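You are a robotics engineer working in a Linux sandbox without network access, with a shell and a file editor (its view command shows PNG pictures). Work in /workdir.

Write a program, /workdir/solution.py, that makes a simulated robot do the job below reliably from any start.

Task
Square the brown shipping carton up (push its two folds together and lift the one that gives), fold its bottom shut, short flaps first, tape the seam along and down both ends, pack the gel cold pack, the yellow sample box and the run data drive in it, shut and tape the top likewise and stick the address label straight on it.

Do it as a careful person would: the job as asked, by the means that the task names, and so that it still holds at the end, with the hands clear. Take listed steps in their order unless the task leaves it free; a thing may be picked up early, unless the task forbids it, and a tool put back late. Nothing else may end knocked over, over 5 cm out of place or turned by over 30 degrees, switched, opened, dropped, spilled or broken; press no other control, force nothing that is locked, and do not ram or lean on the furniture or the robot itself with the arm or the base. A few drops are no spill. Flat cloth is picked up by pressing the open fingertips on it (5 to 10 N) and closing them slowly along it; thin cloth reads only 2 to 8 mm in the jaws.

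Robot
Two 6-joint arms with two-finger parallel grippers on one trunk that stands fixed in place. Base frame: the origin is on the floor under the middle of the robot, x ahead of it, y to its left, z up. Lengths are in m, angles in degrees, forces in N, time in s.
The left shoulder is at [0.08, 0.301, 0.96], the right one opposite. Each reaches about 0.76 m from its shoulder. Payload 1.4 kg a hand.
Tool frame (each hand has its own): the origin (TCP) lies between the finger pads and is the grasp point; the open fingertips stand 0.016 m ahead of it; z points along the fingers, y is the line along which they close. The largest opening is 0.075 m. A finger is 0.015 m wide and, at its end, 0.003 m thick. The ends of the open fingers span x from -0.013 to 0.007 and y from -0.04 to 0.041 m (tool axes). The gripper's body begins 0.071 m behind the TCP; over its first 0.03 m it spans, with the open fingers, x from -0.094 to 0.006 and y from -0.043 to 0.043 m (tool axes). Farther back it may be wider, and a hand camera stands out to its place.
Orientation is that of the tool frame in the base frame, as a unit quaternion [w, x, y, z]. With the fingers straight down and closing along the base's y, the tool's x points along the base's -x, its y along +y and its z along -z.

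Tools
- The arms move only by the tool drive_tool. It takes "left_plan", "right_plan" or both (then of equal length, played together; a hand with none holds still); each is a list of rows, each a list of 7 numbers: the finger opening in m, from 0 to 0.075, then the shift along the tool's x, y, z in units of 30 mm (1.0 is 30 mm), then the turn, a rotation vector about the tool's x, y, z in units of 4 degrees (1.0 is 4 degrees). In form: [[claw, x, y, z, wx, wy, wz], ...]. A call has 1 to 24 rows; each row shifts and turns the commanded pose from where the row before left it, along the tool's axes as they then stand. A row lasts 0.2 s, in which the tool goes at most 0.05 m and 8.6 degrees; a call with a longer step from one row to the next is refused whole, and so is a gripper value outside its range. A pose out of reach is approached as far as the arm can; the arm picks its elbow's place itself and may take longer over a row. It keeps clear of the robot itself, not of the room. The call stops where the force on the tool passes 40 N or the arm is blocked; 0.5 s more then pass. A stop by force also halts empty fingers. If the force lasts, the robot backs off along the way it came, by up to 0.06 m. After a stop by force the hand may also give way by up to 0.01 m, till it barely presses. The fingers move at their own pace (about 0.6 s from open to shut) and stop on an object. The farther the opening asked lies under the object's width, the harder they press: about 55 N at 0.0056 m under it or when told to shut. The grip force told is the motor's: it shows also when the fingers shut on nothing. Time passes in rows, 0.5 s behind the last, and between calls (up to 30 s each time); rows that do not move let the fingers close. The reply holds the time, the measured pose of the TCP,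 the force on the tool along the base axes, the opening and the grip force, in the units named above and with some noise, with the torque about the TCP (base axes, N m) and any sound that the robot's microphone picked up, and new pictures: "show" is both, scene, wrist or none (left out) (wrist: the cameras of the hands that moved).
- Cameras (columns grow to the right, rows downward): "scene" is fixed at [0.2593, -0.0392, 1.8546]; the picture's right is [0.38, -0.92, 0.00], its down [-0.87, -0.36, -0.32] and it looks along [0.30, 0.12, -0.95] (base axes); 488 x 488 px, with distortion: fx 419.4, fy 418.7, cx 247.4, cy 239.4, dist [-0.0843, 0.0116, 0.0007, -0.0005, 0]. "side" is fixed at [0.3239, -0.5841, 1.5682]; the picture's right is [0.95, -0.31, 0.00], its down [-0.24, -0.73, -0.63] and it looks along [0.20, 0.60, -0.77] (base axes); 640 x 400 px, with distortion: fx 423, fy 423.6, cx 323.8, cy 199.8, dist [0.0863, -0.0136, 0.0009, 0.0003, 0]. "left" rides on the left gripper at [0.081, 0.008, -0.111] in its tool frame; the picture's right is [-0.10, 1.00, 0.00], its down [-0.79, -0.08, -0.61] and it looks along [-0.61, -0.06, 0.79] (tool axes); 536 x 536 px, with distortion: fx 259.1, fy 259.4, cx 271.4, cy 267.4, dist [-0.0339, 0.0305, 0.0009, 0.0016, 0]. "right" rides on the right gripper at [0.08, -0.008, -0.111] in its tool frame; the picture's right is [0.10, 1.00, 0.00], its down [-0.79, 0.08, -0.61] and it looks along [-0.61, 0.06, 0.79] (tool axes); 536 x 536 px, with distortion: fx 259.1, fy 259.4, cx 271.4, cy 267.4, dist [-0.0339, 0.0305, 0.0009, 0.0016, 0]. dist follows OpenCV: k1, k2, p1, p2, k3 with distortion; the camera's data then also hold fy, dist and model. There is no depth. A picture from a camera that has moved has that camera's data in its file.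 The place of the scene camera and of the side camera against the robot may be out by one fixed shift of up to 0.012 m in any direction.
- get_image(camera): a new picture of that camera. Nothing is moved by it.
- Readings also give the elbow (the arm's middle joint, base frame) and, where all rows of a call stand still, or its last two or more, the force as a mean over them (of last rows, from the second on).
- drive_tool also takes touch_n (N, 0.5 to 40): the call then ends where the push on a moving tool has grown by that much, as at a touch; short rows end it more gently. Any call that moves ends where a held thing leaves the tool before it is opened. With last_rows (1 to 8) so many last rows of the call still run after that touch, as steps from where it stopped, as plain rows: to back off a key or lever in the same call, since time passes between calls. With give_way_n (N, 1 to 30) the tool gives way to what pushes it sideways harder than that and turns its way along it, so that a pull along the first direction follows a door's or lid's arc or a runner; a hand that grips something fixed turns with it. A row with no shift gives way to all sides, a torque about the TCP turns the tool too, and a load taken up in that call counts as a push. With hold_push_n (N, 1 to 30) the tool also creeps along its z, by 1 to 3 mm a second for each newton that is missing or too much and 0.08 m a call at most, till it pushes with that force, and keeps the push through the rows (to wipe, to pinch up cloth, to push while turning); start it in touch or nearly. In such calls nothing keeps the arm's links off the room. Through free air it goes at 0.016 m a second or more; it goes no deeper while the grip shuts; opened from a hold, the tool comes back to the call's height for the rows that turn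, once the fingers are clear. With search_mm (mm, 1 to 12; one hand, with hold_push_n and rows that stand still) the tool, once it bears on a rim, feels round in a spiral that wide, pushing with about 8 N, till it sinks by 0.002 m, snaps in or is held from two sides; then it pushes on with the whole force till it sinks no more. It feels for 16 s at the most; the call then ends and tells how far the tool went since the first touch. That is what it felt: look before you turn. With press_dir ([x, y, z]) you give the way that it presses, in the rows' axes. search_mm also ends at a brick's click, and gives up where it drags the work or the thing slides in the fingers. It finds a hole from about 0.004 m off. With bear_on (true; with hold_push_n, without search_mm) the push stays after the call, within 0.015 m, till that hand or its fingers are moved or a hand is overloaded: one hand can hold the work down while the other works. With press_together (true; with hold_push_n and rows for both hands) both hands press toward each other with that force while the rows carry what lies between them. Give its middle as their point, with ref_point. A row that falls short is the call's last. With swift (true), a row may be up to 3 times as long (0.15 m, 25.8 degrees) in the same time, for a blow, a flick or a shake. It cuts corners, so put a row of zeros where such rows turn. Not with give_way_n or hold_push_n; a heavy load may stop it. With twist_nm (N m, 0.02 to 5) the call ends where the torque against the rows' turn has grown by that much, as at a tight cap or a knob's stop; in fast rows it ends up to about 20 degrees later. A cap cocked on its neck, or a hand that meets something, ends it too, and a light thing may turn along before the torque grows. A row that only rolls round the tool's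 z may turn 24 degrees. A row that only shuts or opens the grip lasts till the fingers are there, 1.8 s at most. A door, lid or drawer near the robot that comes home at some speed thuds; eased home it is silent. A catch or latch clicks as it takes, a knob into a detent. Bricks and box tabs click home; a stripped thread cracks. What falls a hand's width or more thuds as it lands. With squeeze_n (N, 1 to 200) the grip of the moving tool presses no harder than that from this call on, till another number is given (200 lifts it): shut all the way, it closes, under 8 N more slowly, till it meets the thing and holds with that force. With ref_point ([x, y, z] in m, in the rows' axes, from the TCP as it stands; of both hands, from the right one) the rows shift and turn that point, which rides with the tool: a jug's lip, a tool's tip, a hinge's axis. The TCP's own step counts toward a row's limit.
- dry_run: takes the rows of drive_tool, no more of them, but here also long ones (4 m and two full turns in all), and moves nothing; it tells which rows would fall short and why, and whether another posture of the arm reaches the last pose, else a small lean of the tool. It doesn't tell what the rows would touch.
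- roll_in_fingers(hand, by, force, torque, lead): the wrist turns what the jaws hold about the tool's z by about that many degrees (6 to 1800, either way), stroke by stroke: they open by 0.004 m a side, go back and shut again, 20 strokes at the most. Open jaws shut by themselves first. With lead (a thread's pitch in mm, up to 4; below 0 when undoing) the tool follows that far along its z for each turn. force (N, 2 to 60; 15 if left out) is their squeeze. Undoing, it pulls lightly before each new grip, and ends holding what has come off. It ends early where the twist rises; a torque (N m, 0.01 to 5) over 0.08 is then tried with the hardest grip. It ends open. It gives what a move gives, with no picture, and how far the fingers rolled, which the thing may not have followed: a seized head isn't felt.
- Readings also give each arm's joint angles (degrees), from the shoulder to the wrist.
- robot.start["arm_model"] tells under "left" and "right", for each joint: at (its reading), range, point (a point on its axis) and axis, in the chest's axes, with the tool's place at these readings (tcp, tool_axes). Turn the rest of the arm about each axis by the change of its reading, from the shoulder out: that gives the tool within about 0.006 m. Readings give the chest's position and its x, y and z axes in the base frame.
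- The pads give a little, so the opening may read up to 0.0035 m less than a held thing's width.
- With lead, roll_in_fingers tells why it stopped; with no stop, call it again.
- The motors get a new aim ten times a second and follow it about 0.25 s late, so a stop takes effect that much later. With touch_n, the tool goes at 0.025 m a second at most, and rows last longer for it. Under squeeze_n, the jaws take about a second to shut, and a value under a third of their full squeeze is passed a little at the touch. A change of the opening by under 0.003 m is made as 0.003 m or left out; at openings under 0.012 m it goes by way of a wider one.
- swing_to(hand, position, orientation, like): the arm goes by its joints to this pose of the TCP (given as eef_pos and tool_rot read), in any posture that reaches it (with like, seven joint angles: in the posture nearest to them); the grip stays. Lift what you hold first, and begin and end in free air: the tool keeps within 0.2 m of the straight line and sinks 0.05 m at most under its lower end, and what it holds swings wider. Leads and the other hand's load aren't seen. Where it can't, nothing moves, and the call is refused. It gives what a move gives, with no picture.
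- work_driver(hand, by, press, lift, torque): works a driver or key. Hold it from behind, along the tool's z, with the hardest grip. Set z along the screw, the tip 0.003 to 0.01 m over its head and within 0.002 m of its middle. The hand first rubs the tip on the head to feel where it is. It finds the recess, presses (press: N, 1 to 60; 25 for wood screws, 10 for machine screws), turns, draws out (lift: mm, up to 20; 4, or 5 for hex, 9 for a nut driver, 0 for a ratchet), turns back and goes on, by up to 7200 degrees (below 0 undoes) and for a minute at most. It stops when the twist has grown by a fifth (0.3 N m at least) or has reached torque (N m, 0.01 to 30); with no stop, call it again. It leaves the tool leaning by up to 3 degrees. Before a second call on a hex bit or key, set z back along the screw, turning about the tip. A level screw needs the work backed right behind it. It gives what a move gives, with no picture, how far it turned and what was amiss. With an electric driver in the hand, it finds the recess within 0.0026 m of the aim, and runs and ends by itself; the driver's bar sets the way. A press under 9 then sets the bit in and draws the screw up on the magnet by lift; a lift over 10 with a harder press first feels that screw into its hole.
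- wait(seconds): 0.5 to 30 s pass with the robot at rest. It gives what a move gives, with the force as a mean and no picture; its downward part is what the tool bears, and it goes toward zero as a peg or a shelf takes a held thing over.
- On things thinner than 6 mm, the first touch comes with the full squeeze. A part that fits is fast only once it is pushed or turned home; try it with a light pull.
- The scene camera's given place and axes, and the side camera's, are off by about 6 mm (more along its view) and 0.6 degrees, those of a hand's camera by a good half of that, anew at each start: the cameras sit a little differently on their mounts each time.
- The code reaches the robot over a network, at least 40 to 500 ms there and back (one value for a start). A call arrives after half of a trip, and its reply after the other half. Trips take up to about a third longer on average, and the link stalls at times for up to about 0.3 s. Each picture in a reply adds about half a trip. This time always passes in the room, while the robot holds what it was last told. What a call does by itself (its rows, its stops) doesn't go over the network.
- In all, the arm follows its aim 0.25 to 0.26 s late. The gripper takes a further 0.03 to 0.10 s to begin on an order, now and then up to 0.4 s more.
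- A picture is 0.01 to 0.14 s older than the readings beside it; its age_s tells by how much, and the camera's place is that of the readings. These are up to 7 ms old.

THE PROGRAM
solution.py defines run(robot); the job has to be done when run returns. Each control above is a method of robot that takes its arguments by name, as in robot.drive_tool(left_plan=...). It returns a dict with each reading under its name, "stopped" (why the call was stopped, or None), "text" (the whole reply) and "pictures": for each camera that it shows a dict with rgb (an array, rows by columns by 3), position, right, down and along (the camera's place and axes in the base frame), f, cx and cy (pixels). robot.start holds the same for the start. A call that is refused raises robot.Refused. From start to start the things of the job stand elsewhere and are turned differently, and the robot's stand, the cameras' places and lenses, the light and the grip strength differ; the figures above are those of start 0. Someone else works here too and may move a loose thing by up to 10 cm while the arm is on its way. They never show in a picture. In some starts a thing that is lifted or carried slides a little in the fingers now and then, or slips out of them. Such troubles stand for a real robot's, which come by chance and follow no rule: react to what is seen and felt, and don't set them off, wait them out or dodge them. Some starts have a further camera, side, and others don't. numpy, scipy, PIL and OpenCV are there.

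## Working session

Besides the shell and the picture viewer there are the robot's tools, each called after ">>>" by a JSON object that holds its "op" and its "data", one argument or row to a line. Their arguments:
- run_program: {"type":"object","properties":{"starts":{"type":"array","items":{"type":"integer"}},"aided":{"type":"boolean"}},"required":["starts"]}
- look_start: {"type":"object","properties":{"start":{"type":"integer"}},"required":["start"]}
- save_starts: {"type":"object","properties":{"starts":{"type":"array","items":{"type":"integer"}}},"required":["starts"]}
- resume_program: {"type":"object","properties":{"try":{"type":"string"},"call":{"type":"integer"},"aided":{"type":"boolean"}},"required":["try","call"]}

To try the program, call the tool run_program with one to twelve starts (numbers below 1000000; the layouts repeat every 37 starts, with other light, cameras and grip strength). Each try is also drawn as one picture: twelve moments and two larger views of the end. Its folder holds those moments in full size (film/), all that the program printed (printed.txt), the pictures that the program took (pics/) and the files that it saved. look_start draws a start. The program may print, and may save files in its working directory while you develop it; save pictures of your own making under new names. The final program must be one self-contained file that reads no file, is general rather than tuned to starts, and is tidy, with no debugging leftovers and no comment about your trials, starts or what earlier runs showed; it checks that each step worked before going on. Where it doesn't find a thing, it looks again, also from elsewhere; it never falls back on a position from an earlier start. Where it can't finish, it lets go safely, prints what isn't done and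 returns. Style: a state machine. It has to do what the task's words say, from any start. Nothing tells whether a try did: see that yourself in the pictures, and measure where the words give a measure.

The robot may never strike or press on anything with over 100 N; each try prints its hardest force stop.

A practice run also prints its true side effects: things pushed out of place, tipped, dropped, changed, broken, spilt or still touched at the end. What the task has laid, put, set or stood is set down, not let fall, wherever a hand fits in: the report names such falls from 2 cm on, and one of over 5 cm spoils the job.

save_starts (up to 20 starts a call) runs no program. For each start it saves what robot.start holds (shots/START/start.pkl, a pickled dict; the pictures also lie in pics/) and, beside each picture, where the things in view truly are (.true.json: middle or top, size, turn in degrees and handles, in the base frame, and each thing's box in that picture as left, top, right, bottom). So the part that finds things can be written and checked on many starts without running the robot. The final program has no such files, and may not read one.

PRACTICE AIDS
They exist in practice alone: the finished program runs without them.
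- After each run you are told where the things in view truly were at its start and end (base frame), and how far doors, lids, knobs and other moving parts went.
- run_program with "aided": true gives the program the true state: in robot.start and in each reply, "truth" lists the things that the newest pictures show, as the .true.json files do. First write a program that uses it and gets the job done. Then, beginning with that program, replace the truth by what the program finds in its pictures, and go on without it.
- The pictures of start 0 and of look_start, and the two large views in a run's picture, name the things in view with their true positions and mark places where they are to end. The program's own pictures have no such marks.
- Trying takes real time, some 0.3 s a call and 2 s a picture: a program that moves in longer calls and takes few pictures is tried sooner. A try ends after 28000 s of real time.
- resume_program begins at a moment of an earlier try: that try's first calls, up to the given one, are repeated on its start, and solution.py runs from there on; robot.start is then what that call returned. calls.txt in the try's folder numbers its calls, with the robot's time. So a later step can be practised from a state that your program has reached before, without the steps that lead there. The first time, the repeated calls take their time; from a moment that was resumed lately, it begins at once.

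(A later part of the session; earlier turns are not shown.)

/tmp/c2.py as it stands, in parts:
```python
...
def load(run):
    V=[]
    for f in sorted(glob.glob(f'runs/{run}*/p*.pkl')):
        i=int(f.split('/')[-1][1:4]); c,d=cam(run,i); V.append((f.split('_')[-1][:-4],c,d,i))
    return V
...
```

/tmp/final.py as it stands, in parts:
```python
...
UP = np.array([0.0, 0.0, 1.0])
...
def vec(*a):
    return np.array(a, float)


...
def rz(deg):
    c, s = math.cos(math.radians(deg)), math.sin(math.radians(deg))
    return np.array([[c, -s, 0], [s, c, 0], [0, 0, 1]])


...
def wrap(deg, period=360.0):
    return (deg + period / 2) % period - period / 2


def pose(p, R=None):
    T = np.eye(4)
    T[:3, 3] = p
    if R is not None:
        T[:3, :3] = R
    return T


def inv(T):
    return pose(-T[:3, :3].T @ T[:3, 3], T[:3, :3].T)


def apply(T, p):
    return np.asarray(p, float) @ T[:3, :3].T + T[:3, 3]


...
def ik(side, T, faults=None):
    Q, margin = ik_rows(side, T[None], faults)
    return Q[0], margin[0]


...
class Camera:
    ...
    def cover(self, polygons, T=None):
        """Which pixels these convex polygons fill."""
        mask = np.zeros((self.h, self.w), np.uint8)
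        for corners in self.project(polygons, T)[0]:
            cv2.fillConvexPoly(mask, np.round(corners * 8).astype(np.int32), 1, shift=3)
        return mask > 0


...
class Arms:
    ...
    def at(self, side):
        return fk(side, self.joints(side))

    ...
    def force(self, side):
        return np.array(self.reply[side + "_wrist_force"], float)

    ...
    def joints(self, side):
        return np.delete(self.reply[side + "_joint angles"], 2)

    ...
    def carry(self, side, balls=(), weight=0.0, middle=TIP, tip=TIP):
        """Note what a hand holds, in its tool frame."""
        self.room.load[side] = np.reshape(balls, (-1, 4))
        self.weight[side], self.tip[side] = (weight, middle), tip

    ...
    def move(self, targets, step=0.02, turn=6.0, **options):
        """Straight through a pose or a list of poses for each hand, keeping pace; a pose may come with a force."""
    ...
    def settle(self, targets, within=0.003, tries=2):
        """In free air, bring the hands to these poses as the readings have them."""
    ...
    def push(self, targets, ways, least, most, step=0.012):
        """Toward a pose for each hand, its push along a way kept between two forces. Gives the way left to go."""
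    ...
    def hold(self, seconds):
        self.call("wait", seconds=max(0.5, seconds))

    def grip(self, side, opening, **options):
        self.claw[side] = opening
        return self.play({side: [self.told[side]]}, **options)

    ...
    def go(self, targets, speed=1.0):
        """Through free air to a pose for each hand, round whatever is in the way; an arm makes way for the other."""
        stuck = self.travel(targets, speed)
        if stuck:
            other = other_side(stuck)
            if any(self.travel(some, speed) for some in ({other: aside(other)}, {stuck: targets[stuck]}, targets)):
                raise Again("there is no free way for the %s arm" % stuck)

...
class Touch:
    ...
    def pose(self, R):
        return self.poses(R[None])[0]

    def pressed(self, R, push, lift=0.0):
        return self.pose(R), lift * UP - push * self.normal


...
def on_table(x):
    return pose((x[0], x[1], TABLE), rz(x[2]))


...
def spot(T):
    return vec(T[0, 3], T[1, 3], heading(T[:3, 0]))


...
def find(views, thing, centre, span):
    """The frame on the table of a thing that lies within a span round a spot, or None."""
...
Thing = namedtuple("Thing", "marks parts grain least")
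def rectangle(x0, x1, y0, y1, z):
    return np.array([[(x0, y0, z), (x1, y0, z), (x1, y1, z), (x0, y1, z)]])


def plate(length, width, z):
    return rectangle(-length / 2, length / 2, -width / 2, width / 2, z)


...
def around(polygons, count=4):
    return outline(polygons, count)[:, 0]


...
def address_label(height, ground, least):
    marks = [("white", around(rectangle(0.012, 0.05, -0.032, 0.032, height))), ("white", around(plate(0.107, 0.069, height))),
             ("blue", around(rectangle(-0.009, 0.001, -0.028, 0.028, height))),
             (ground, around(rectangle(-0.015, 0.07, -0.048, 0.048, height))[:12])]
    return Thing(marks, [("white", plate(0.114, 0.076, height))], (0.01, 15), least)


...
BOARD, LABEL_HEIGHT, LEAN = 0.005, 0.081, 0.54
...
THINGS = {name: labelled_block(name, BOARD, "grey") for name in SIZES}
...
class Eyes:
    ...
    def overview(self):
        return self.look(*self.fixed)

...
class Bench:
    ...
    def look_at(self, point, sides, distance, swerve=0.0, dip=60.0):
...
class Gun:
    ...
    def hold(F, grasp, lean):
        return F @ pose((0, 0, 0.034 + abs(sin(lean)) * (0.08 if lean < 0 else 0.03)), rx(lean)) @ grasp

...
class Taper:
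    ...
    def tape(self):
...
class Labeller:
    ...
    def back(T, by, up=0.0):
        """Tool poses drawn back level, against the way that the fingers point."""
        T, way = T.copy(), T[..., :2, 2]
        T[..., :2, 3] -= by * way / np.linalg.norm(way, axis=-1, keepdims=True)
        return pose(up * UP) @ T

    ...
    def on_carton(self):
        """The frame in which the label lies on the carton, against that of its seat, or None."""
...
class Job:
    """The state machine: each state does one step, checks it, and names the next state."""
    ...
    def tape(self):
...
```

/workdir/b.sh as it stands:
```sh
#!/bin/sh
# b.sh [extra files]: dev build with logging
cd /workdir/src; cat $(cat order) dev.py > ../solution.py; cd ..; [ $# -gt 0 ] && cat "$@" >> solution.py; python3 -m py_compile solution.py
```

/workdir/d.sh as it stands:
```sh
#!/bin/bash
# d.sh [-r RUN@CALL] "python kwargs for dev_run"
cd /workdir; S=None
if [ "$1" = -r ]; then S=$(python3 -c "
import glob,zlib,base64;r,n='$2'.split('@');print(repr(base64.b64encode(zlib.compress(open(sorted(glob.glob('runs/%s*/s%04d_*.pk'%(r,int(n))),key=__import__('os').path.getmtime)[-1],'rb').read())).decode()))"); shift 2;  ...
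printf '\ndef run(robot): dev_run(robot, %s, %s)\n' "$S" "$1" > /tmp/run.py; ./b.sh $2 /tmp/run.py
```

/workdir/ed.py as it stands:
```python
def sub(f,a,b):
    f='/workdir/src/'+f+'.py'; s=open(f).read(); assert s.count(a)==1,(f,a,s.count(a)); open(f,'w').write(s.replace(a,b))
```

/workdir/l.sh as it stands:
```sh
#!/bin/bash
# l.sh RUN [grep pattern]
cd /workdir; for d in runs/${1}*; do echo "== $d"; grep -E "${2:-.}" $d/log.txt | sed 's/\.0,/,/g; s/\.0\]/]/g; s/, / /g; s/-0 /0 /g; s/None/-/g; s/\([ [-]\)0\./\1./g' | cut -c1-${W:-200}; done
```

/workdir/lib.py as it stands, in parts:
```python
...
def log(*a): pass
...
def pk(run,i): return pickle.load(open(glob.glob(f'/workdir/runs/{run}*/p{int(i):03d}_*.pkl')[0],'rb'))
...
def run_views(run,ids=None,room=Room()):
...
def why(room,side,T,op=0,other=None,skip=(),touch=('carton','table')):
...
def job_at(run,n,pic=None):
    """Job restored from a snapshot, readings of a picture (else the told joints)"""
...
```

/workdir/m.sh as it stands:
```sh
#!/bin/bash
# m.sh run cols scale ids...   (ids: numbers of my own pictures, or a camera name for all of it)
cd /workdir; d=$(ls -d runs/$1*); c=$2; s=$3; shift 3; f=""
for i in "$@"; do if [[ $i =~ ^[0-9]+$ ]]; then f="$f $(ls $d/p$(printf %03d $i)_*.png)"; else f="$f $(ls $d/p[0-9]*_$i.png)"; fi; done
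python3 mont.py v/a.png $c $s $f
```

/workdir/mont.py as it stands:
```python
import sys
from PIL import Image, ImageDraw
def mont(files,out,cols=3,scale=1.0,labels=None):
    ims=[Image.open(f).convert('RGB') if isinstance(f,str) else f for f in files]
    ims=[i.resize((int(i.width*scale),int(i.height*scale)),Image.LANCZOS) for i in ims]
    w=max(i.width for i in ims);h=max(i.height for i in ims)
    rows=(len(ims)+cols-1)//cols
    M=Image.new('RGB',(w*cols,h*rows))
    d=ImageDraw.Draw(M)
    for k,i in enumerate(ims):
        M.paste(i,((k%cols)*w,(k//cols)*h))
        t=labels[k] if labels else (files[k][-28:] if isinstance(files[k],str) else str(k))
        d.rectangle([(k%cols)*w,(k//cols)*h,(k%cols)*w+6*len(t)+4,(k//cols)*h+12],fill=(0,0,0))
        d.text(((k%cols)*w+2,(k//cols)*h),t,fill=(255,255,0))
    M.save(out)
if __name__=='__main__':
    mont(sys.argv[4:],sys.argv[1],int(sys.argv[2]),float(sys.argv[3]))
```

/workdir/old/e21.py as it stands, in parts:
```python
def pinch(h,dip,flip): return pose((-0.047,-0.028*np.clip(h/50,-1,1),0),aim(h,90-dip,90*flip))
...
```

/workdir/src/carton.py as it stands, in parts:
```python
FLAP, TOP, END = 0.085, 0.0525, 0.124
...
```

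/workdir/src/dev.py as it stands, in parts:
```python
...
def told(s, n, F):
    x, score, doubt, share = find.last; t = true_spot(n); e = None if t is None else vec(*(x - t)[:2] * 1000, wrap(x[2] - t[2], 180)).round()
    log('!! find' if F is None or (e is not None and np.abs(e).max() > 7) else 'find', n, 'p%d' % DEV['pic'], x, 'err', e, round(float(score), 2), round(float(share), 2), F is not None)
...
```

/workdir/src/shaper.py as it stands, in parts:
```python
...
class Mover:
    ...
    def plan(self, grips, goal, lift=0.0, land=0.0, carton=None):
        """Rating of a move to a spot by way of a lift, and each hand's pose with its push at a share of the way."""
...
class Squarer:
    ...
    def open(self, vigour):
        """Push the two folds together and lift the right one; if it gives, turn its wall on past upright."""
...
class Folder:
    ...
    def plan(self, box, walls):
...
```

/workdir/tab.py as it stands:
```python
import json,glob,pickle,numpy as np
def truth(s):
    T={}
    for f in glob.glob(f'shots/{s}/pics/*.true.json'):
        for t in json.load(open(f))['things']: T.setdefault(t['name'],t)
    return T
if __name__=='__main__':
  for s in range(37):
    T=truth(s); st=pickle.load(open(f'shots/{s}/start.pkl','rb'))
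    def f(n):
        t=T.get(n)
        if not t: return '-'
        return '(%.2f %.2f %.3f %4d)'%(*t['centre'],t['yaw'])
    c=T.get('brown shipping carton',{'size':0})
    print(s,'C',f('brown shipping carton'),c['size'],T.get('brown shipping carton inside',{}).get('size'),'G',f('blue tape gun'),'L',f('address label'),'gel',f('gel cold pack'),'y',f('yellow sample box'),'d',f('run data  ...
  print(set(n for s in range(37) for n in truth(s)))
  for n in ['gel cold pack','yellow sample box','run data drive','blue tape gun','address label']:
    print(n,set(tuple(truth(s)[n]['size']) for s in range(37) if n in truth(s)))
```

View /workdir/v/a.png

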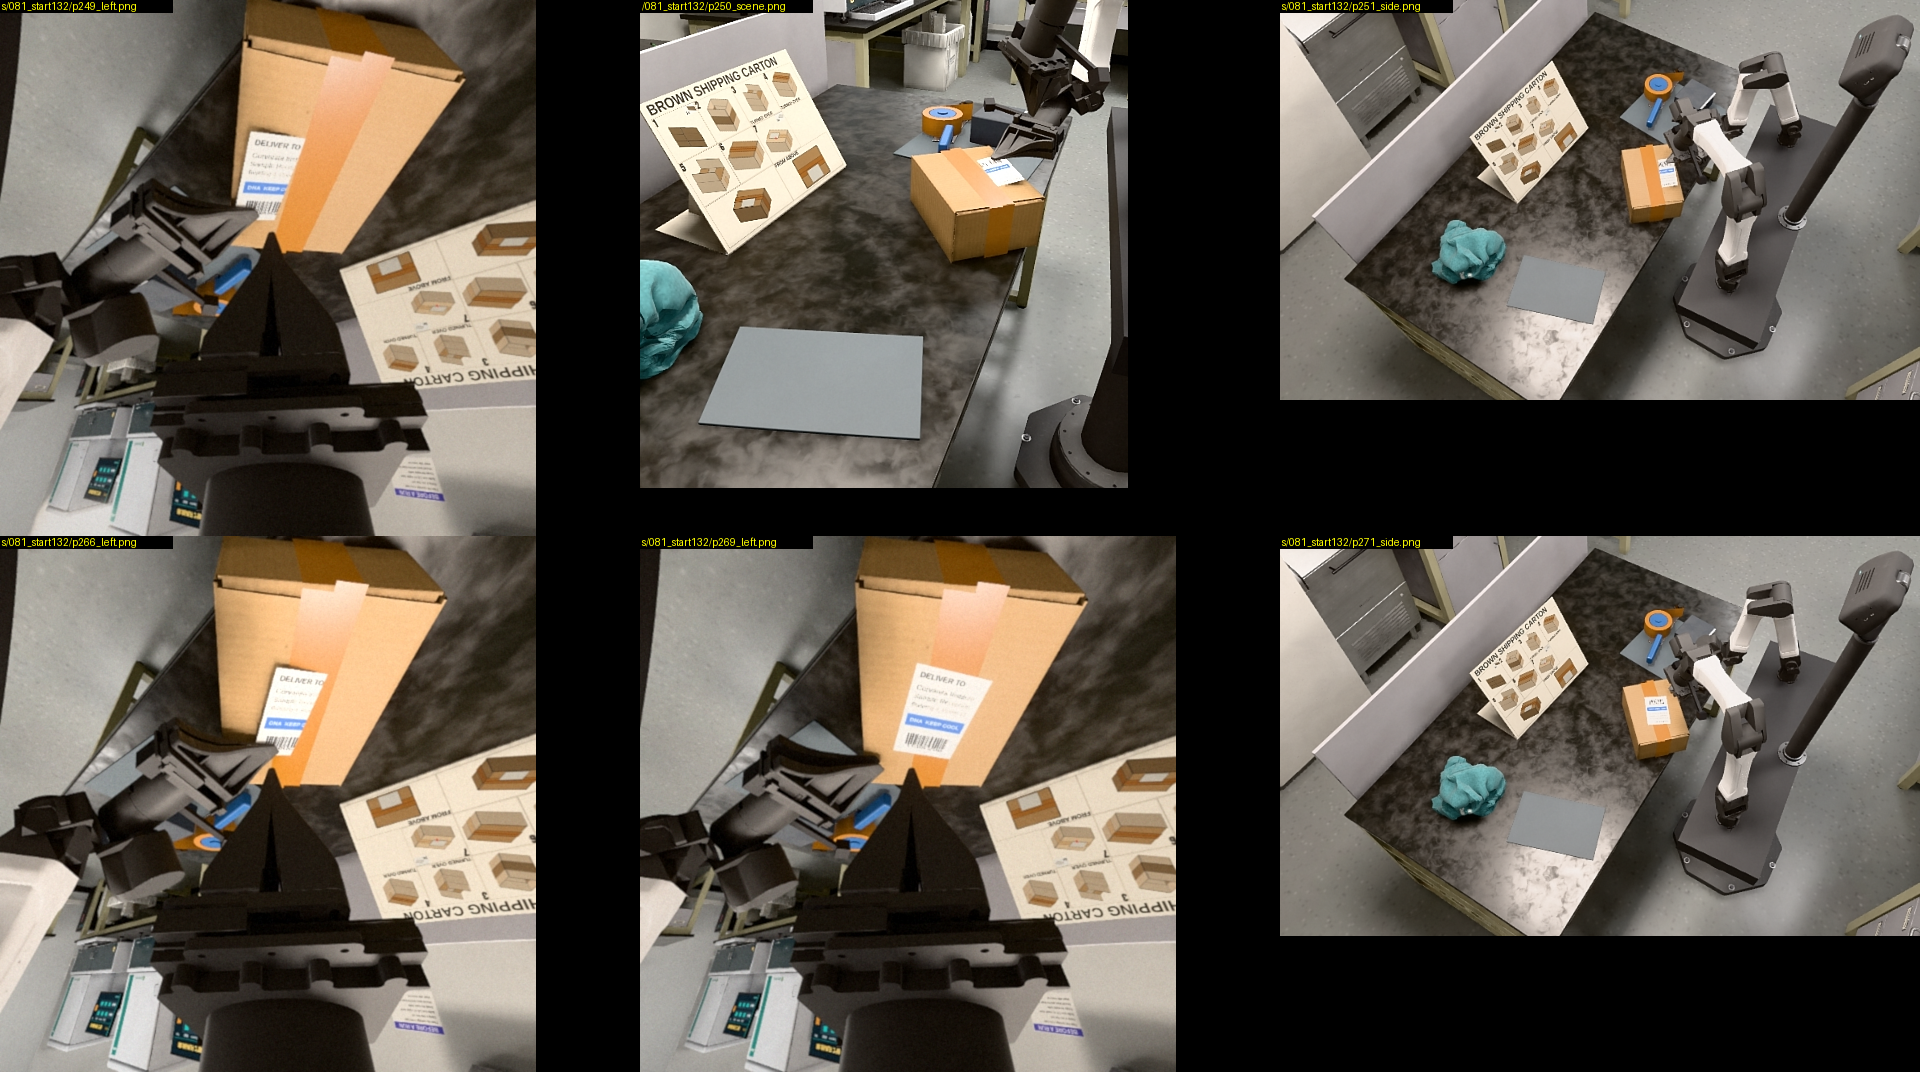

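```bash
cd /workdir && cat > /tmp/a.py <<'EOF'
from lib import *
for run,p in (('081_start144',256),('081_start132',251),('081_start106',221),('081_start85',267),('081_start88',235),('081_start38',230)):
    d=pk(run,p); n=max(int(f.split('/s')[-1][:4]) for f in glob.glob(f'runs/{run}/s0*.pk') if int(f.split('/s')[-1][:4])<=d['n'])
    job=job_at(run,n,p); B=job.bench.carton.frame; a=job.arms; T=inv(B)@a.at('right'); want=inv(B)@job.labeller.plan(job.bench.carton,job.labeller.pinch)[1]
    print(run,job.bench.carton.spot,'z',T[:3,2],want[:3,2],'x',T[:3,0],a.joints('right'),ik('right',B@job.labeller.back(want,0,.008))[0].round(1), a.force('right'))
    print('    ',[(apply(T,c)*1000).round() for c in [(x,y,z) for x in(.006,-.094) for y in (-.043,.043) for z in (-.071,)] if apply(T,c)[2]<.08])
    job.bench.room.load['right']=np.zeros((0,4)); print('    ',why(job.bench.room,'right',a.at('right')))
EOF
./p /tmp/a.py;  ./m.sh 081_start144 3 1 254 255 257
```

```text
081_start144 [ 0.419  0.011 29.647] z [ 0.752  0.326 -0.573] [ 0.72   0.321 -0.616] x [ 0.407 -0.913  0.016] [ 37.5   9.1 151.9 -36.5  76.9 -96.4] [ 37.5  10.2 152.2 -34.7  76.9 -96.4] [-0.2 -0.1  4.3]
     [array([-176.,    6.,   80.])]
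     (array([ 38.,   9., 152., -36.,  77., -96.]), 22, [(0.032, 'carton 7', 'fb'), (0.036, 'carton 5', 'fb')])
081_start132 [ 0.423  0.04  34.333] z [ 0.759  0.546 -0.354] [ 0.75   0.545 -0.375] x [ 0.592 -0.805  0.027] [  28.8   27.2  151.4  -61.6   51.8 -109. ] [  29.    27.6  151.2  -60.3   52.2 -108.3] [0.1 0.  3.4]
     [array([-130., -101.,   53.]), array([-189.,  -21.,   50.])]
     (array([  29.,   27.,  151.,  -62.,   52., -109.]), 9, [(0.023, 'carton 5', 'fb'), (0.023, 'carton 7', 'fb')])
081_start106 [ 0.398 -0.027 62.891] z [ 0.793 -0.161 -0.588] [ 0.774 -0.15  -0.616] x [ 0.191  0.982 -0.012] [ 25.7   6.5 156.1 -35.5  69.1  76.3] [ 25.7   7.1 156.2 -34.1  69.3  76.1] [-1.5 -2.1  5.8]
     [array([-145.,   66.,   76.]), array([-164.,  -32.,   77.])]
     (array([ 26.,   7., 156., -36.,  69.,  76.]), 19, [(0.032, 'carton 5', 'fb'), (0.033, 'carton 4', 'fb')])
081_start85 [ 0.47  -0.058 33.964] z [ 0.908  0.176 -0.38 ] [ 0.91   0.177 -0.375] x [ 0.189 -0.982 -0.003] [ 18.9  28.6 153.7 -64.9  65.7 -96.9] [ 18.7  28.8 153.8 -65.5  65.4 -97. ] [-0.4 -1.4  2.6]
     [array([-149.,  -68.,   47.]), array([-168.,   30.,   47.])]
     (array([ 19.,  29., 154., -65.,  66., -97.]), 21, [(0.022, 'carton 4', 'fb'), (0.022, 'carton 5', 'fb')])
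081_start88 [ 0.481  0.072 53.081] z [ 0.912  0.181 -0.368] [ 0.91   0.177 -0.375] x [ 0.197 -0.98   0.005] [  26.6   37.2  128.2  -45.7   54.7 -101.4] [  26.6   37.4  128.9  -46.2   55.  -101.2] [-1.  -0.6  1.6]
     [array([-146.,  -70.,   51.]), array([-165.,   28.,   50.])]
     (array([  27.,   37.,  128.,  -46.,   55., -101.]), 17, [(0.023, 'carton 4', 'fb'), (0.023, 'carton 5', 'fb')])
081_start38 [ 0.437  0.021 39.47 ] z [ 0.911  0.177 -0.373] [ 0.91   0.177 -0.375] x [ 0.192 -0.981  0.002] [  33.8   28.4  152.9  -68.2   74.  -100.5] [  33.8   28.7  152.7  -68.1   74.  -100.4] [ 0.  -1.5  2.1]
     [array([-150.,  -68.,   48.]), array([-169.,   30.,   48.])]
     (array([  34.,   28.,  153.,  -68.,   74., -100.]), 18, [(0.023, 'carton 5', 'fb'), (0.024, 'carton 4', 'fb')])
```

View /workdir/v/a.png

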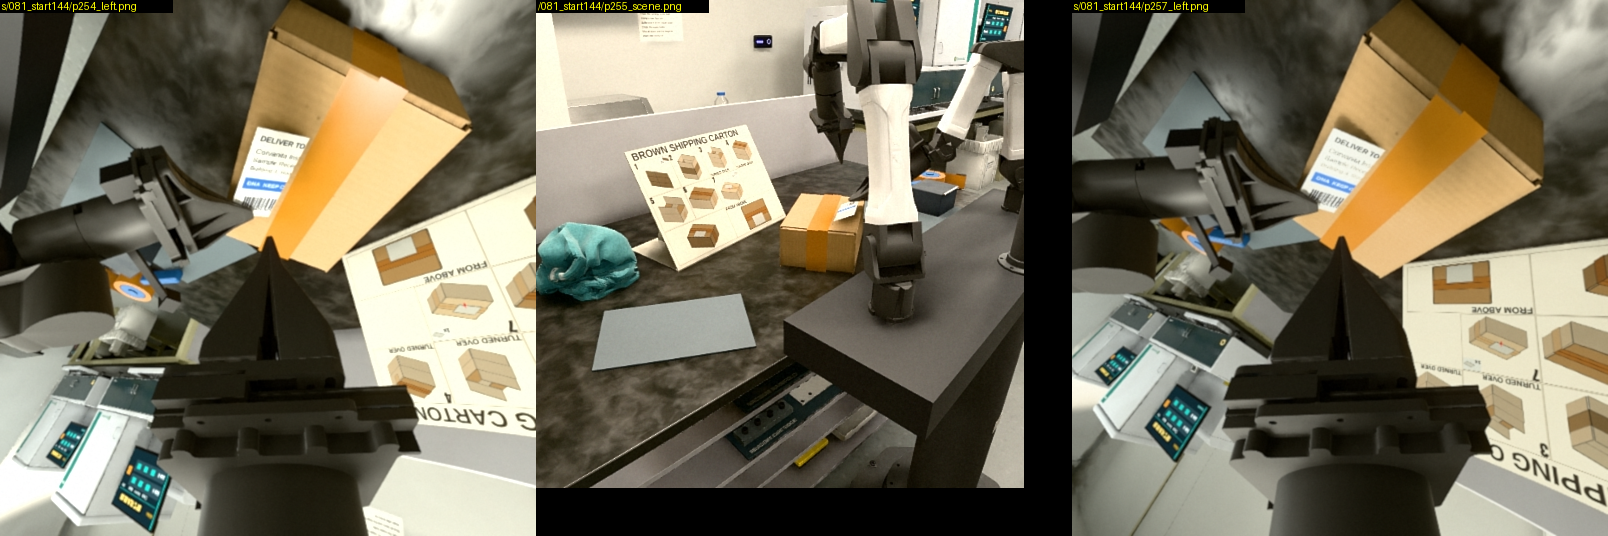

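```bash
cd /workdir && PYTHONPATH=. python3 - <<'EOF'
from ed import sub
sub('packer', '''        arms.move({"right": self.back(T, 0, 0.008)}, 0.008)
        arms.carry("right")
''', '''        arms.move({"right": self.back(T, 0, 0.008)}, 0.008)
        for _ in range(2):
            arms.push({"right": self.back(T, 0, 0.008)}, {"right": -UP}, 0, 5)
        arms.carry("right")
''')
sub('packer', '''self.hold(pose(pinch[:3, 3], rz(-4''', '''self.hold(pose(1.16 * pinch[:3, 3], rz(-4''')
sub('packer', '''at which it turns a little about the pinched corner."""''', '''at which it slides out and turns a little."""''')
EOF
./d.sh -r 081_start144@708 "stop=('tidy',), again=2"
```

```text
(no output)
```

>>> {"op": "resume_program", "data": {
  "try": "081_start144",
  "call": 708,
  "aided": true
}}

```text
start 144: the program ran to its end; ended at 1128 s after 39 calls; force stops 0; side effects: none; picture: runs/085_start144/film.png
truly, at the start (base frame, m): brown shipping carton middle [0.433, 0.112, 0.742], turned -99.0 degrees; gel cold pack middle [0.355, 0.402, 0.757], turned -26.0 degrees; brown shipping carton inside top [0.389, 0.119, 0.828], turned -99.0 degrees; yellow sample box middle [0.404, 0.479, 0.765], turned -29.0 degrees; run data drive middle [0.453, 0.557, 0.754], turned -33.0 degrees; address label middle [0.318, -0.442, 0.821], turned -89.0 degrees; label feeder middle [0.344, -0.441, 0.782], turned -89.0 degrees; blue tape gun middle [0.36, -0.287, 0.774], turned 11.0 degrees; packing tool board middle [0.372, -0.366, 0.742], turned -89.0 degrees; brown shipping carton left bottom flap middle [0.35, 0.161, 0.749], turned to 0.0 degrees (shut 90.0, open 0.0); brown shipping carton front bottom flap middle [0.34, 0.127, 0.742], turned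 to 0.0 degrees (shut 90.0, open 0.0); brown shipping carton left wall middle [0.438, 0.147, 0.749], turned to 2.0 degrees (shut 90.0, open 0.0); outgoing goods board middle [0.404, 0.479, 0.742], turned -32.0 degrees; brown shipping carton left top flap middle [0.527, 0.133, 0.749], turned to 0.0 degrees (shut 90.0, open 0.0); brown shipping carton right bottom flap middle [0.313, -0.077, 0.745], turned to -0.0 degrees (shut 90.0, open 0.0); brown shipping carton right wall middle [0.402, -0.091, 0.745], turned to 2.0 degrees (shut 90.0, open 0.0)
truly, at the end (base frame, m): brown shipping carton middle [0.493, 0.057, 0.792], turned -60.0 degrees; address label middle [0.377, -0.01, 0.845], turned 26.0 degrees; brown shipping carton back wall middle [0.344, -0.032, 0.792], turned to 91.3 degrees (shut 90.0, open 0.0); brown shipping carton back top flap middle [0.381, -0.01, 0.843], turned to 90.2 degrees (shut 90.0, open 0.0); brown shipping carton right top flap middle [0.456, -0.056, 0.839], turned to 89.9 degrees (shut 90.0, open 0.0); brown shipping carton right wall middle [0.479, -0.093, 0.792], turned to 88.7 degrees (shut 90.0, open 0.0); brown shipping carton left top flap middle [0.38, 0.081, 0.839], turned to 89.9 degrees (shut 90.0, open 0.0); brown shipping carton front top flap middle [0.455, 0.036, 0.843], turned to 90.2 degrees (shut 90.0, open 0.0); brown shipping carton left wall middle [0.358, 0.119, 0.792], turned to 88.7 degrees (shut 90.0, open 0.0); packing tool board middle [0.372, -0.366, 0.742], turned -89.0 degrees; label feeder middle [0.344, -0.441, 0.782], turned -89.0 degrees; vacuum manifold kit board middle [0.455, 0.037, 0.517], turned -94.0 degrees; carton leaflet middle [0.706, 0.15, 0.873], turned -84.0 degrees
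truly, parts that move: brown shipping carton left bottom flap turns from 90 (shut) to 0 (open) degrees: 0 at the start, 0 to 154.1 on the way, 89.7 at the end; brown shipping carton front bottom flap turns from 90 (shut) to 0 (open) degrees: 0 at the start, -3.1 to 90.3 on the way, 90 at the end; brown shipping carton left wall turns from 90 (shut) to 0 (open) degrees: 2 at the start, 2 to 135 on the way, 88.7 at the end; brown shipping carton left top flap turns from 90 (shut) to 0 (open) degrees: 0 at the start, 0 to 154.7 on the way, 89.9 at the end; brown shipping carton right bottom flap turns from 90 (shut) to 0 (open) degrees: -0 at the start, -0 to 157 on the way, 89.7 at the end; brown shipping carton right wall turns from 90 (shut) to 0 (open) degrees: 2 at the start, 2 to 135 on the way, 88.7 at the end; brown shipping carton back bottom flap turns from 90 (shut) to 0 (open) degrees: 0 at the start, -8.6 to 90.3 on the way, 90 at the end; brown shipping carton back wall turns from 90 (shut) to 0 (open) degrees: 178 at the start, 45 to 178 on the way, 91.3 at the end
```

```bash
cd /workdir; W=200 ./l.sh 085 '.'
```

```text
== runs/085_start144
STATE lay_label #708 sim 1063 real 0 cpu 2
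rating stick the label on .858
glance carton p253 .901 .9
label seen [.001 0 5.879] .423 .345
label true p256 [-43 6 55] yaw 0 tilt 15 tcp [-64 -46 71] .0 [-2 -1 -4] 0
STATE lay_label #721 sim 1081 real 83 cpu 2
rating stick the label on .776
glance carton p259 .897 .896
label seen [-.001 .001 2.399] .41 .361
label true p262 [-44 3 55] yaw -5 tilt 16 tcp [-70 -44 71] .0 [0 0 -6] 0
STATE stick_label #733 sim 1091 real 132 cpu 3
label seen [.001 .004 -4.399] .723 .924
label true p265 [-47 2 52] yaw -4 tilt 0 tcp [-123 -62 67] .015 [0 1 -1] 0
STATE tidy #747 sim 1127 real 257 cpu 3
END tidy #747 real 257
```

```bash
cd /workdir && cat > /tmp/x.py <<'EOF'

def x_test(job):
    s=job.labeller; arms=job.arms; value,T,_,_=s.plan(job.bench.carton,s.pinch)
    arms.claw["right"]=0.0
    arms.go({"right": s.back(T, 0, 0.1)})
    for i in range(2):
        arms.settle({"right": s.back(T, 0, 0.1)}); s.told('up')
        arms.move({"right": s.back(T, 0, 0.008)}, 0.008); s.told('down')
        arms.carry("right")
        arms.grip("right",0.0,squeeze_n=3); arms.hold(1); s.told('squeeze3')
        arms.grip("right",0.012); arms.hold(1); s.told('open12')
        s.on_carton()
        arms.grip("right",0.0,squeeze_n=30); s.told('shut')
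        arms.move({"right": s.back(T, 0, 0.1)}, 0.008)
    s.told('up')
    return 'tidy'
Job.x_test=x_test
EOF
./d.sh -r 081_start144@708 "stop=('tidy',), first='x_test'" /tmp/x.py
```

```text
(no output)
```

>>> {"op": "resume_program", "data": {
  "try": "081_start144",
  "call": 708,
  "aided": true
}}

```text
start 144: the program ran to its end; ended at 1103 s after 36 calls; force stops 0; side effects: parcel label is still touched; picture: runs/086_start144/film.png
truly, at the start (base frame, m): brown shipping carton middle [0.433, 0.112, 0.742], turned -99.0 degrees; gel cold pack middle [0.355, 0.402, 0.757], turned -26.0 degrees; brown shipping carton inside top [0.389, 0.119, 0.828], turned -99.0 degrees; yellow sample box middle [0.404, 0.479, 0.765], turned -29.0 degrees; run data drive middle [0.453, 0.557, 0.754], turned -33.0 degrees; address label middle [0.318, -0.442, 0.821], turned -89.0 degrees; label feeder middle [0.344, -0.441, 0.782], turned -89.0 degrees; blue tape gun middle [0.36, -0.287, 0.774], turned 11.0 degrees; packing tool board middle [0.372, -0.366, 0.742], turned -89.0 degrees; brown shipping carton left bottom flap middle [0.35, 0.161, 0.749], turned to 0.0 degrees (shut 90.0, open 0.0); brown shipping carton front bottom flap middle [0.34, 0.127, 0.742], turned to 0.0 degrees (shut 90.0, open 0.0); brown shipping carton left wall middle [0.438, 0.147, 0.749], turned to 2.0 degrees (shut 90.0, open 0.0); outgoing goods board middle [0.404, 0.479, 0.742], turned -32.0 degrees; brown shipping carton left top flap middle [0.527, 0.133, 0.749], turned to 0.0 degrees (shut 90.0, open 0.0); brown shipping carton right bottom flap middle [0.313, -0.077, 0.745], turned to -0.0 degrees (shut 90.0, open 0.0); brown shipping carton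 right wall middle [0.402, -0.091, 0.745], turned to 2.0 degrees (shut 90.0, open 0.0)
truly, at the end (base frame, m): brown shipping carton middle [0.493, 0.059, 0.792], turned -60.0 degrees; address label middle [0.372, -0.021, 0.907], turned 20.0 degrees; brown shipping carton back top flap middle [0.382, -0.01, 0.843], turned to 90.1 degrees (shut 90.0, open 0.0); brown shipping carton right top flap middle [0.458, -0.055, 0.839], turned to 89.9 degrees (shut 90.0, open 0.0); brown shipping carton back wall middle [0.345, -0.032, 0.792], turned to 91.3 degrees (shut 90.0, open 0.0); brown shipping carton front top flap middle [0.456, 0.037, 0.843], turned to 90.2 degrees (shut 90.0, open 0.0); brown shipping carton left top flap middle [0.38, 0.082, 0.839], turned to 89.9 degrees (shut 90.0, open 0.0); brown shipping carton right wall middle [0.48, -0.092, 0.792], turned to 88.7 degrees (shut 90.0, open 0.0); brown shipping carton right bottom flap middle [0.458, -0.055, 0.745], turned to 89.7 degrees (shut 90.0, open 0.0); brown shipping carton left wall middle [0.358, 0.118, 0.792], turned to 88.7 degrees (shut 90.0, open 0.0); packing tool board middle [0.372, -0.366, 0.742], turned -89.0 degrees; carton leaflet middle [0.706, 0.15, 0.873], turned -84.0 degrees; label feeder middle [0.344, -0.441, 0.782], turned -89.0 degrees; vacuum manifold kit board middle [0.455, 0.037, 0.517], turned -94.0 degrees
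truly, parts that move: brown shipping carton left bottom flap turns from 90 (shut) to 0 (open) degrees: 0 at the start, 0 to 0 on the way, 0 at the end; brown shipping carton front bottom flap turns from 90 (shut) to 0 (open) degrees: 0 at the start, 0 to 0 on the way, 0 at the end; brown shipping carton left wall turns from 90 (shut) to 0 (open) degrees: 2 at the start, 2 to 88.7 on the way, 88.7 at the end; brown shipping carton left top flap turns from 90 (shut) to 0 (open) degrees: 0 at the start, 0 to 90 on the way, 89.9 at the end; brown shipping carton right bottom flap turns from 90 (shut) to 0 (open) degrees: -0 at the start, -0 to 89.7 on the way, 89.7 at the end; brown shipping carton right wall turns from 90 (shut) to 0 (open) degrees: 2 at the start, 2 to 88.7 on the way, 88.7 at the end; brown shipping carton back top flap turns from 90 (shut) to 0 (open) degrees: 90.2 at the start, 90.1 to 90.2 on the way, 90.1 at the end; brown shipping carton front top flap turns from 90 (shut) to 0 (open) degrees: 90.3 at the start, 90.2 to 90.3 on the way, 90.2 at the end
```

```bash
cd /workdir && W=200 ./l.sh 086 '.'
```

```text
== runs/086_start144
STATE x_test #708 sim 1063 real 0 cpu 1
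label up p251 [-60 -3 117] yaw -5 tilt 59 tcp [-70 -46 150] .0 [-2 -1 1] 0
label down p252 [-40 6 57] yaw -2 tilt 23 tcp [-61 -46 75] .0 [1 1 -3] 0
label squeeze3 p253 [-40 6 57] yaw -2 tilt 23 tcp [-61 -46 75] .0 [1 1 -3] 0
label open12 p254 [-42 4 52] yaw -1 tilt 1 tcp [-65 -46 66] .012 [-1 -1 -0] 0
label seen [.002 .001 -.827] .529 .526
label true p257 [-42 4 52] yaw -1 tilt 1 tcp [-65 -46 66] .012 [-1 -1 -0] 0
label shut p258 [-41 5 52] yaw 0 tilt 0 tcp [-65 -46 67] .001 [-1 -1 -1] 0
label up p259 [-57 -5 115] yaw -10 tilt 60 tcp [-71 -47 150] .0 [-1 0 1] 0
label down p260 [-39 5 54] yaw -2 tilt 9 tcp [-63 -45 71] .0 [0 0 -2] 0
label squeeze3 p261 [-39 4 54] yaw -2 tilt 10 tcp [-63 -45 71] .0 [0 0 -2] 0
label open12 p262 [-41 3 52] yaw -4 tilt 1 tcp [-66 -46 66] .012 [0 0 -2] 0
label seen [.001 -.001 -3.512] .525 .494
label true p265 [-41 3 52] yaw -4 tilt 1 tcp [-66 -46 66] .012 [0 0 -2] 0
label shut p266 [-41 4 52] yaw -1 tilt 0 tcp [-65 -46 67] .001 [-1 0 -2] 0
label up p267 [-57 -5 115] yaw -10 tilt 60 tcp [-70 -47 150] .0 [-2 -1 1] 0
STATE tidy #744 sim 1103 real 182 cpu 2
END tidy #744 real 182
```

```bash
cd /workdir && PYTHONPATH=. python3 - <<'EOF'
from ed import sub
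sub('packer', '''        for _ in range(2):
            arms.push({"right": self.back(T, 0, 0.008)}, {"right": -UP}, 0, 5)
        arms.carry("right")
''', '''        arms.carry("right")
        arms.grip("right", 0.012)
''')
sub('packer', '''            return True
        arms.move({"right": self.back(T, 0, 0.1)}, 0.008)
''', '''            return True
        arms.grip("right", 0.0)
        arms.move({"right": self.back(T, 0, 0.1)}, 0.008)
''')
sub('packer', '''"""Let the hanging label down on its seat; it holds only once it is pressed. Lift it again if it lies askew."""''',
 '''"""Let the label down till it lies flat in the parted jaws; it holds only once pressed. Lift it again if it is askew."""''')
sub('packer', '''        seat = self.bench.carton.frame @ self.seat(self.pinch)
        for swerve, dip in ((0, 60), (30, 50)):
            views = self.bench.look_at(seat[:3, 3], ["left"], 0.3, swerve, dip) + self.bench.eyes.overview()
            F = find(views, THINGS["laid label"], spot(seat), vec(0.03, 0.03, 30))
''', '''        B = self.bench.carton.frame
        seat = B @ self.seat(self.pinch)
        for swerve, dip in ((0, 60), (30, 50)):
            views = self.bench.look_at(seat[:3, 3], ["left"], 0.3, swerve, dip) + self.bench.eyes.overview()
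            for view in views:
                view.clear &= ~view.cover(apply(B, plate(0.05, 2 * END, TOP)))
            F = find(views, laid_label(np.sign(self.pinch[1, 3])), spot(seat), vec(0.03, 0.02, 30))
''')
sub('things', '''def address_label(height, ground, least):
    marks = [("white", around(rectangle(0.012, 0.05, -0.032, 0.032, height))), ("white", around(plate(0.107, 0.069, height))),
             ("blue", around(rectangle(-0.009, 0.001, -0.028, 0.028, height))),
             (ground, around(rectangle(-0.015, 0.07, -0.048, 0.048, height))[:12])]
    return Thing(marks, [("white", plate(0.114, 0.076, height))], (0.01, 15), least)
''', '''def address_label(height, ground):
    marks = [("white", around(rectangle(0.012, 0.05, -0.032, 0.032, height))), ("white", around(plate(0.107, 0.069, height))),
             ("blue", around(rectangle(-0.009, 0.001, -0.028, 0.028, height))),
             (ground, around(rectangle(-0.015, 0.07, -0.048, 0.048, height))[:12])]
    return Thing(marks, [("white", plate(0.114, 0.076, height))], (0.01, 15), 0.45)


def laid_label(sign):
    """The label on the shut carton, known only by the side that lies off the glossy tape."""
    label = address_label(0.105, "card")
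    return label._replace(marks=[(colour, points[sign * points[:, 1] > -0.012]) for colour, points in label.marks], least=0.35)
''')
sub('things', '''address_label(LABEL_HEIGHT, "dark", 0.45), "laid label": address_label(0.105, "card", 0.3)})''', '''address_label(LABEL_HEIGHT, "dark")})''')
EOF
cat > /tmp/a.py <<'EOF'
from lib import *
import re
for f in sorted(glob.glob('runs/08[0156]*/log.txt')):
    run=f.split('/')[1]; L=open(f).read().split('\n')
    for i,l in enumerate(L):
        m=re.match(r'label true p(\d+) (\[.*?\]) yaw (\S+) tilt (\S+)',l)
        if not m: continue
        p=int(m[1]); d=pk(run,p); n=max(int(g.split('/s')[-1][:4]) for g in glob.glob(f'runs/{run}/s0*.pk') if int(g.split('/s')[-1][:4])<d['n'])
        job=job_at(run,n,p); V=[v for v in run_views(run,range(p-len(job.bench.eyes.fixed),p+1))]
        B=job.bench.carton.frame; s=job.labeller; seat=B@s.seat(s.pinch)
        for v in V: v.clear&=~v.cover(apply(B,plate(.05,2*END,TOP)))
        F=find(V,laid_label(np.sign(s.pinch[1,3])),spot(seat),vec(.03,.02,30)); x=spot(inv(B)@on_table(find.last[0])); t=eval(m[2])
        print(run[1:3],run[9:],p,'tilt',m[4],'err',(x[:2]*1000-t[:2]).round(),round(wrap(x[2]-float(m[3]),90),1),'%.2f %.2f'%(find.last[1],find.last[3]))
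EOF
./p /tmp/a.py | paste - -
```

```text
80 40 232 tilt 0 err [ 2. -1.] 0.6 0.69 0.97	80 40 238 tilt 0 err [ 3. -2.] 1.1 0.65 0.97
80 40 241 tilt 0 err [ 1. -2.] 0.2 0.66 0.96	80 83 256 tilt 3 err [-1. -6.] -1.3 0.61 0.56
80 83 262 tilt 3 err [-2. -5.] -0.4 0.58 0.54	80 83 265 tilt 0 err [-4. -4.] -0.5 0.72 0.98
80 88 238 tilt 0 err [-1. -1.] -0.7 0.84 1.00	80 88 241 tilt 0 err [ 1. -2.] -0.7 0.86 1.00
81 106 221 tilt 0 err [-1. -3.] -0.6 0.70 1.00	81 106 227 tilt 0 err [-2. -2.] 1.9 0.66 0.97
81 106 230 tilt 0 err [-2. -2.] 0.6 0.67 1.00	81 127 253 tilt 0 err [-0. -3.] -0.1 0.80 0.93
81 127 259 tilt 0 err [ 1. -3.] -0.1 0.78 0.81	81 127 262 tilt 0 err [ 0. -3.] -0.2 0.78 0.80
81 132 251 tilt 11 err [ 2. -1.] 5.9 0.67 0.77	81 132 257 tilt 35 err [ 30. -29.] 23.7 0.43 0.11
81 132 260 tilt 34 err [31. 15.] -3.7 0.43 0.02	81 132 268 tilt 10 err [ 3. -3.] -0.5 0.66 0.81
81 132 271 tilt 0 err [ 2. -0.] -0.5 0.68 1.00	81 134 232 tilt 2 err [ 0. -5.] 0.5 0.62 0.58
81 134 238 tilt 2 err [-1. -5.] -1.4 0.64 0.59	81 134 241 tilt 0 err [ 1. -2.] -0.9 0.81 1.00
81 136 239 tilt 0 err [-1. -2.] -0.0 0.78 1.00	81 136 242 tilt 0 err [-1. -2.] -0.3 0.80 0.97
81 144 256 tilt 25 err [ 5. -5.] 13.2 0.58 0.41	81 144 259 tilt 25 err [10. -5.] 17.7 0.57 0.36
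81 144 267 tilt 24 err [ 8. -4.] 14.0 0.58 0.40	81 144 270 tilt 24 err [ 9. -5.] 17.2 0.57 0.38
81 144 278 tilt 24 err [ 5. -5.] 13.1 0.59 0.40	81 144 281 tilt 24 err [10. -5.] 17.1 0.58 0.40
81 144 289 tilt 24 err [ 6. -5.] 13.9 0.58 0.47	81 144 292 tilt 0 err [ 0. -2.] -0.2 0.76 1.00
81 38 230 tilt 1 err [-3. -0.] -0.7 0.75 0.96	81 38 233 tilt 0 err [-0. -0.] -0.6 0.78 1.00
81 85 267 tilt 0 err [ 0. -0.] 0.9 0.75 1.00	81 85 270 tilt 0 err [ 1. -1.] 0.6 0.77 0.97
81 88 235 tilt 0 err [-1. -1.] -0.6 0.83 0.97	81 88 241 tilt 0 err [ 0. -2.] -0.2 0.83 1.00
81 88 244 tilt 0 err [-1. -2.] -0.4 0.85 1.00	81 94 251 tilt 0 err [ 0. -1.] -0.0 0.74 1.00
81 94 254 tilt 0 err [ 1. -1.] 1.0 0.75 1.00	85 144 256 tilt 15 err [ 1. -5.] 7.0 0.57 0.63
85 144 262 tilt 16 err [ 4. -3.] 11.6 0.56 0.60	85 144 265 tilt 0 err [ 1. -1.] -0.4 0.72 0.92
86 144 257 tilt 1 err [-1. -2.] 0.2 0.74 0.98	86 144 265 tilt 1 err [-0. -2.] 0.6 0.73 0.95
```

```bash
cd /workdir && PYTHONPATH=. python3 - <<'EOF'
from ed import sub
sub('things', ', least=0.35)', ')')
sub('taper', '(0.03, -20)', '(0.03, -18)')
EOF
./d.sh "again=8, most=5"
```

```text
(no output)
```

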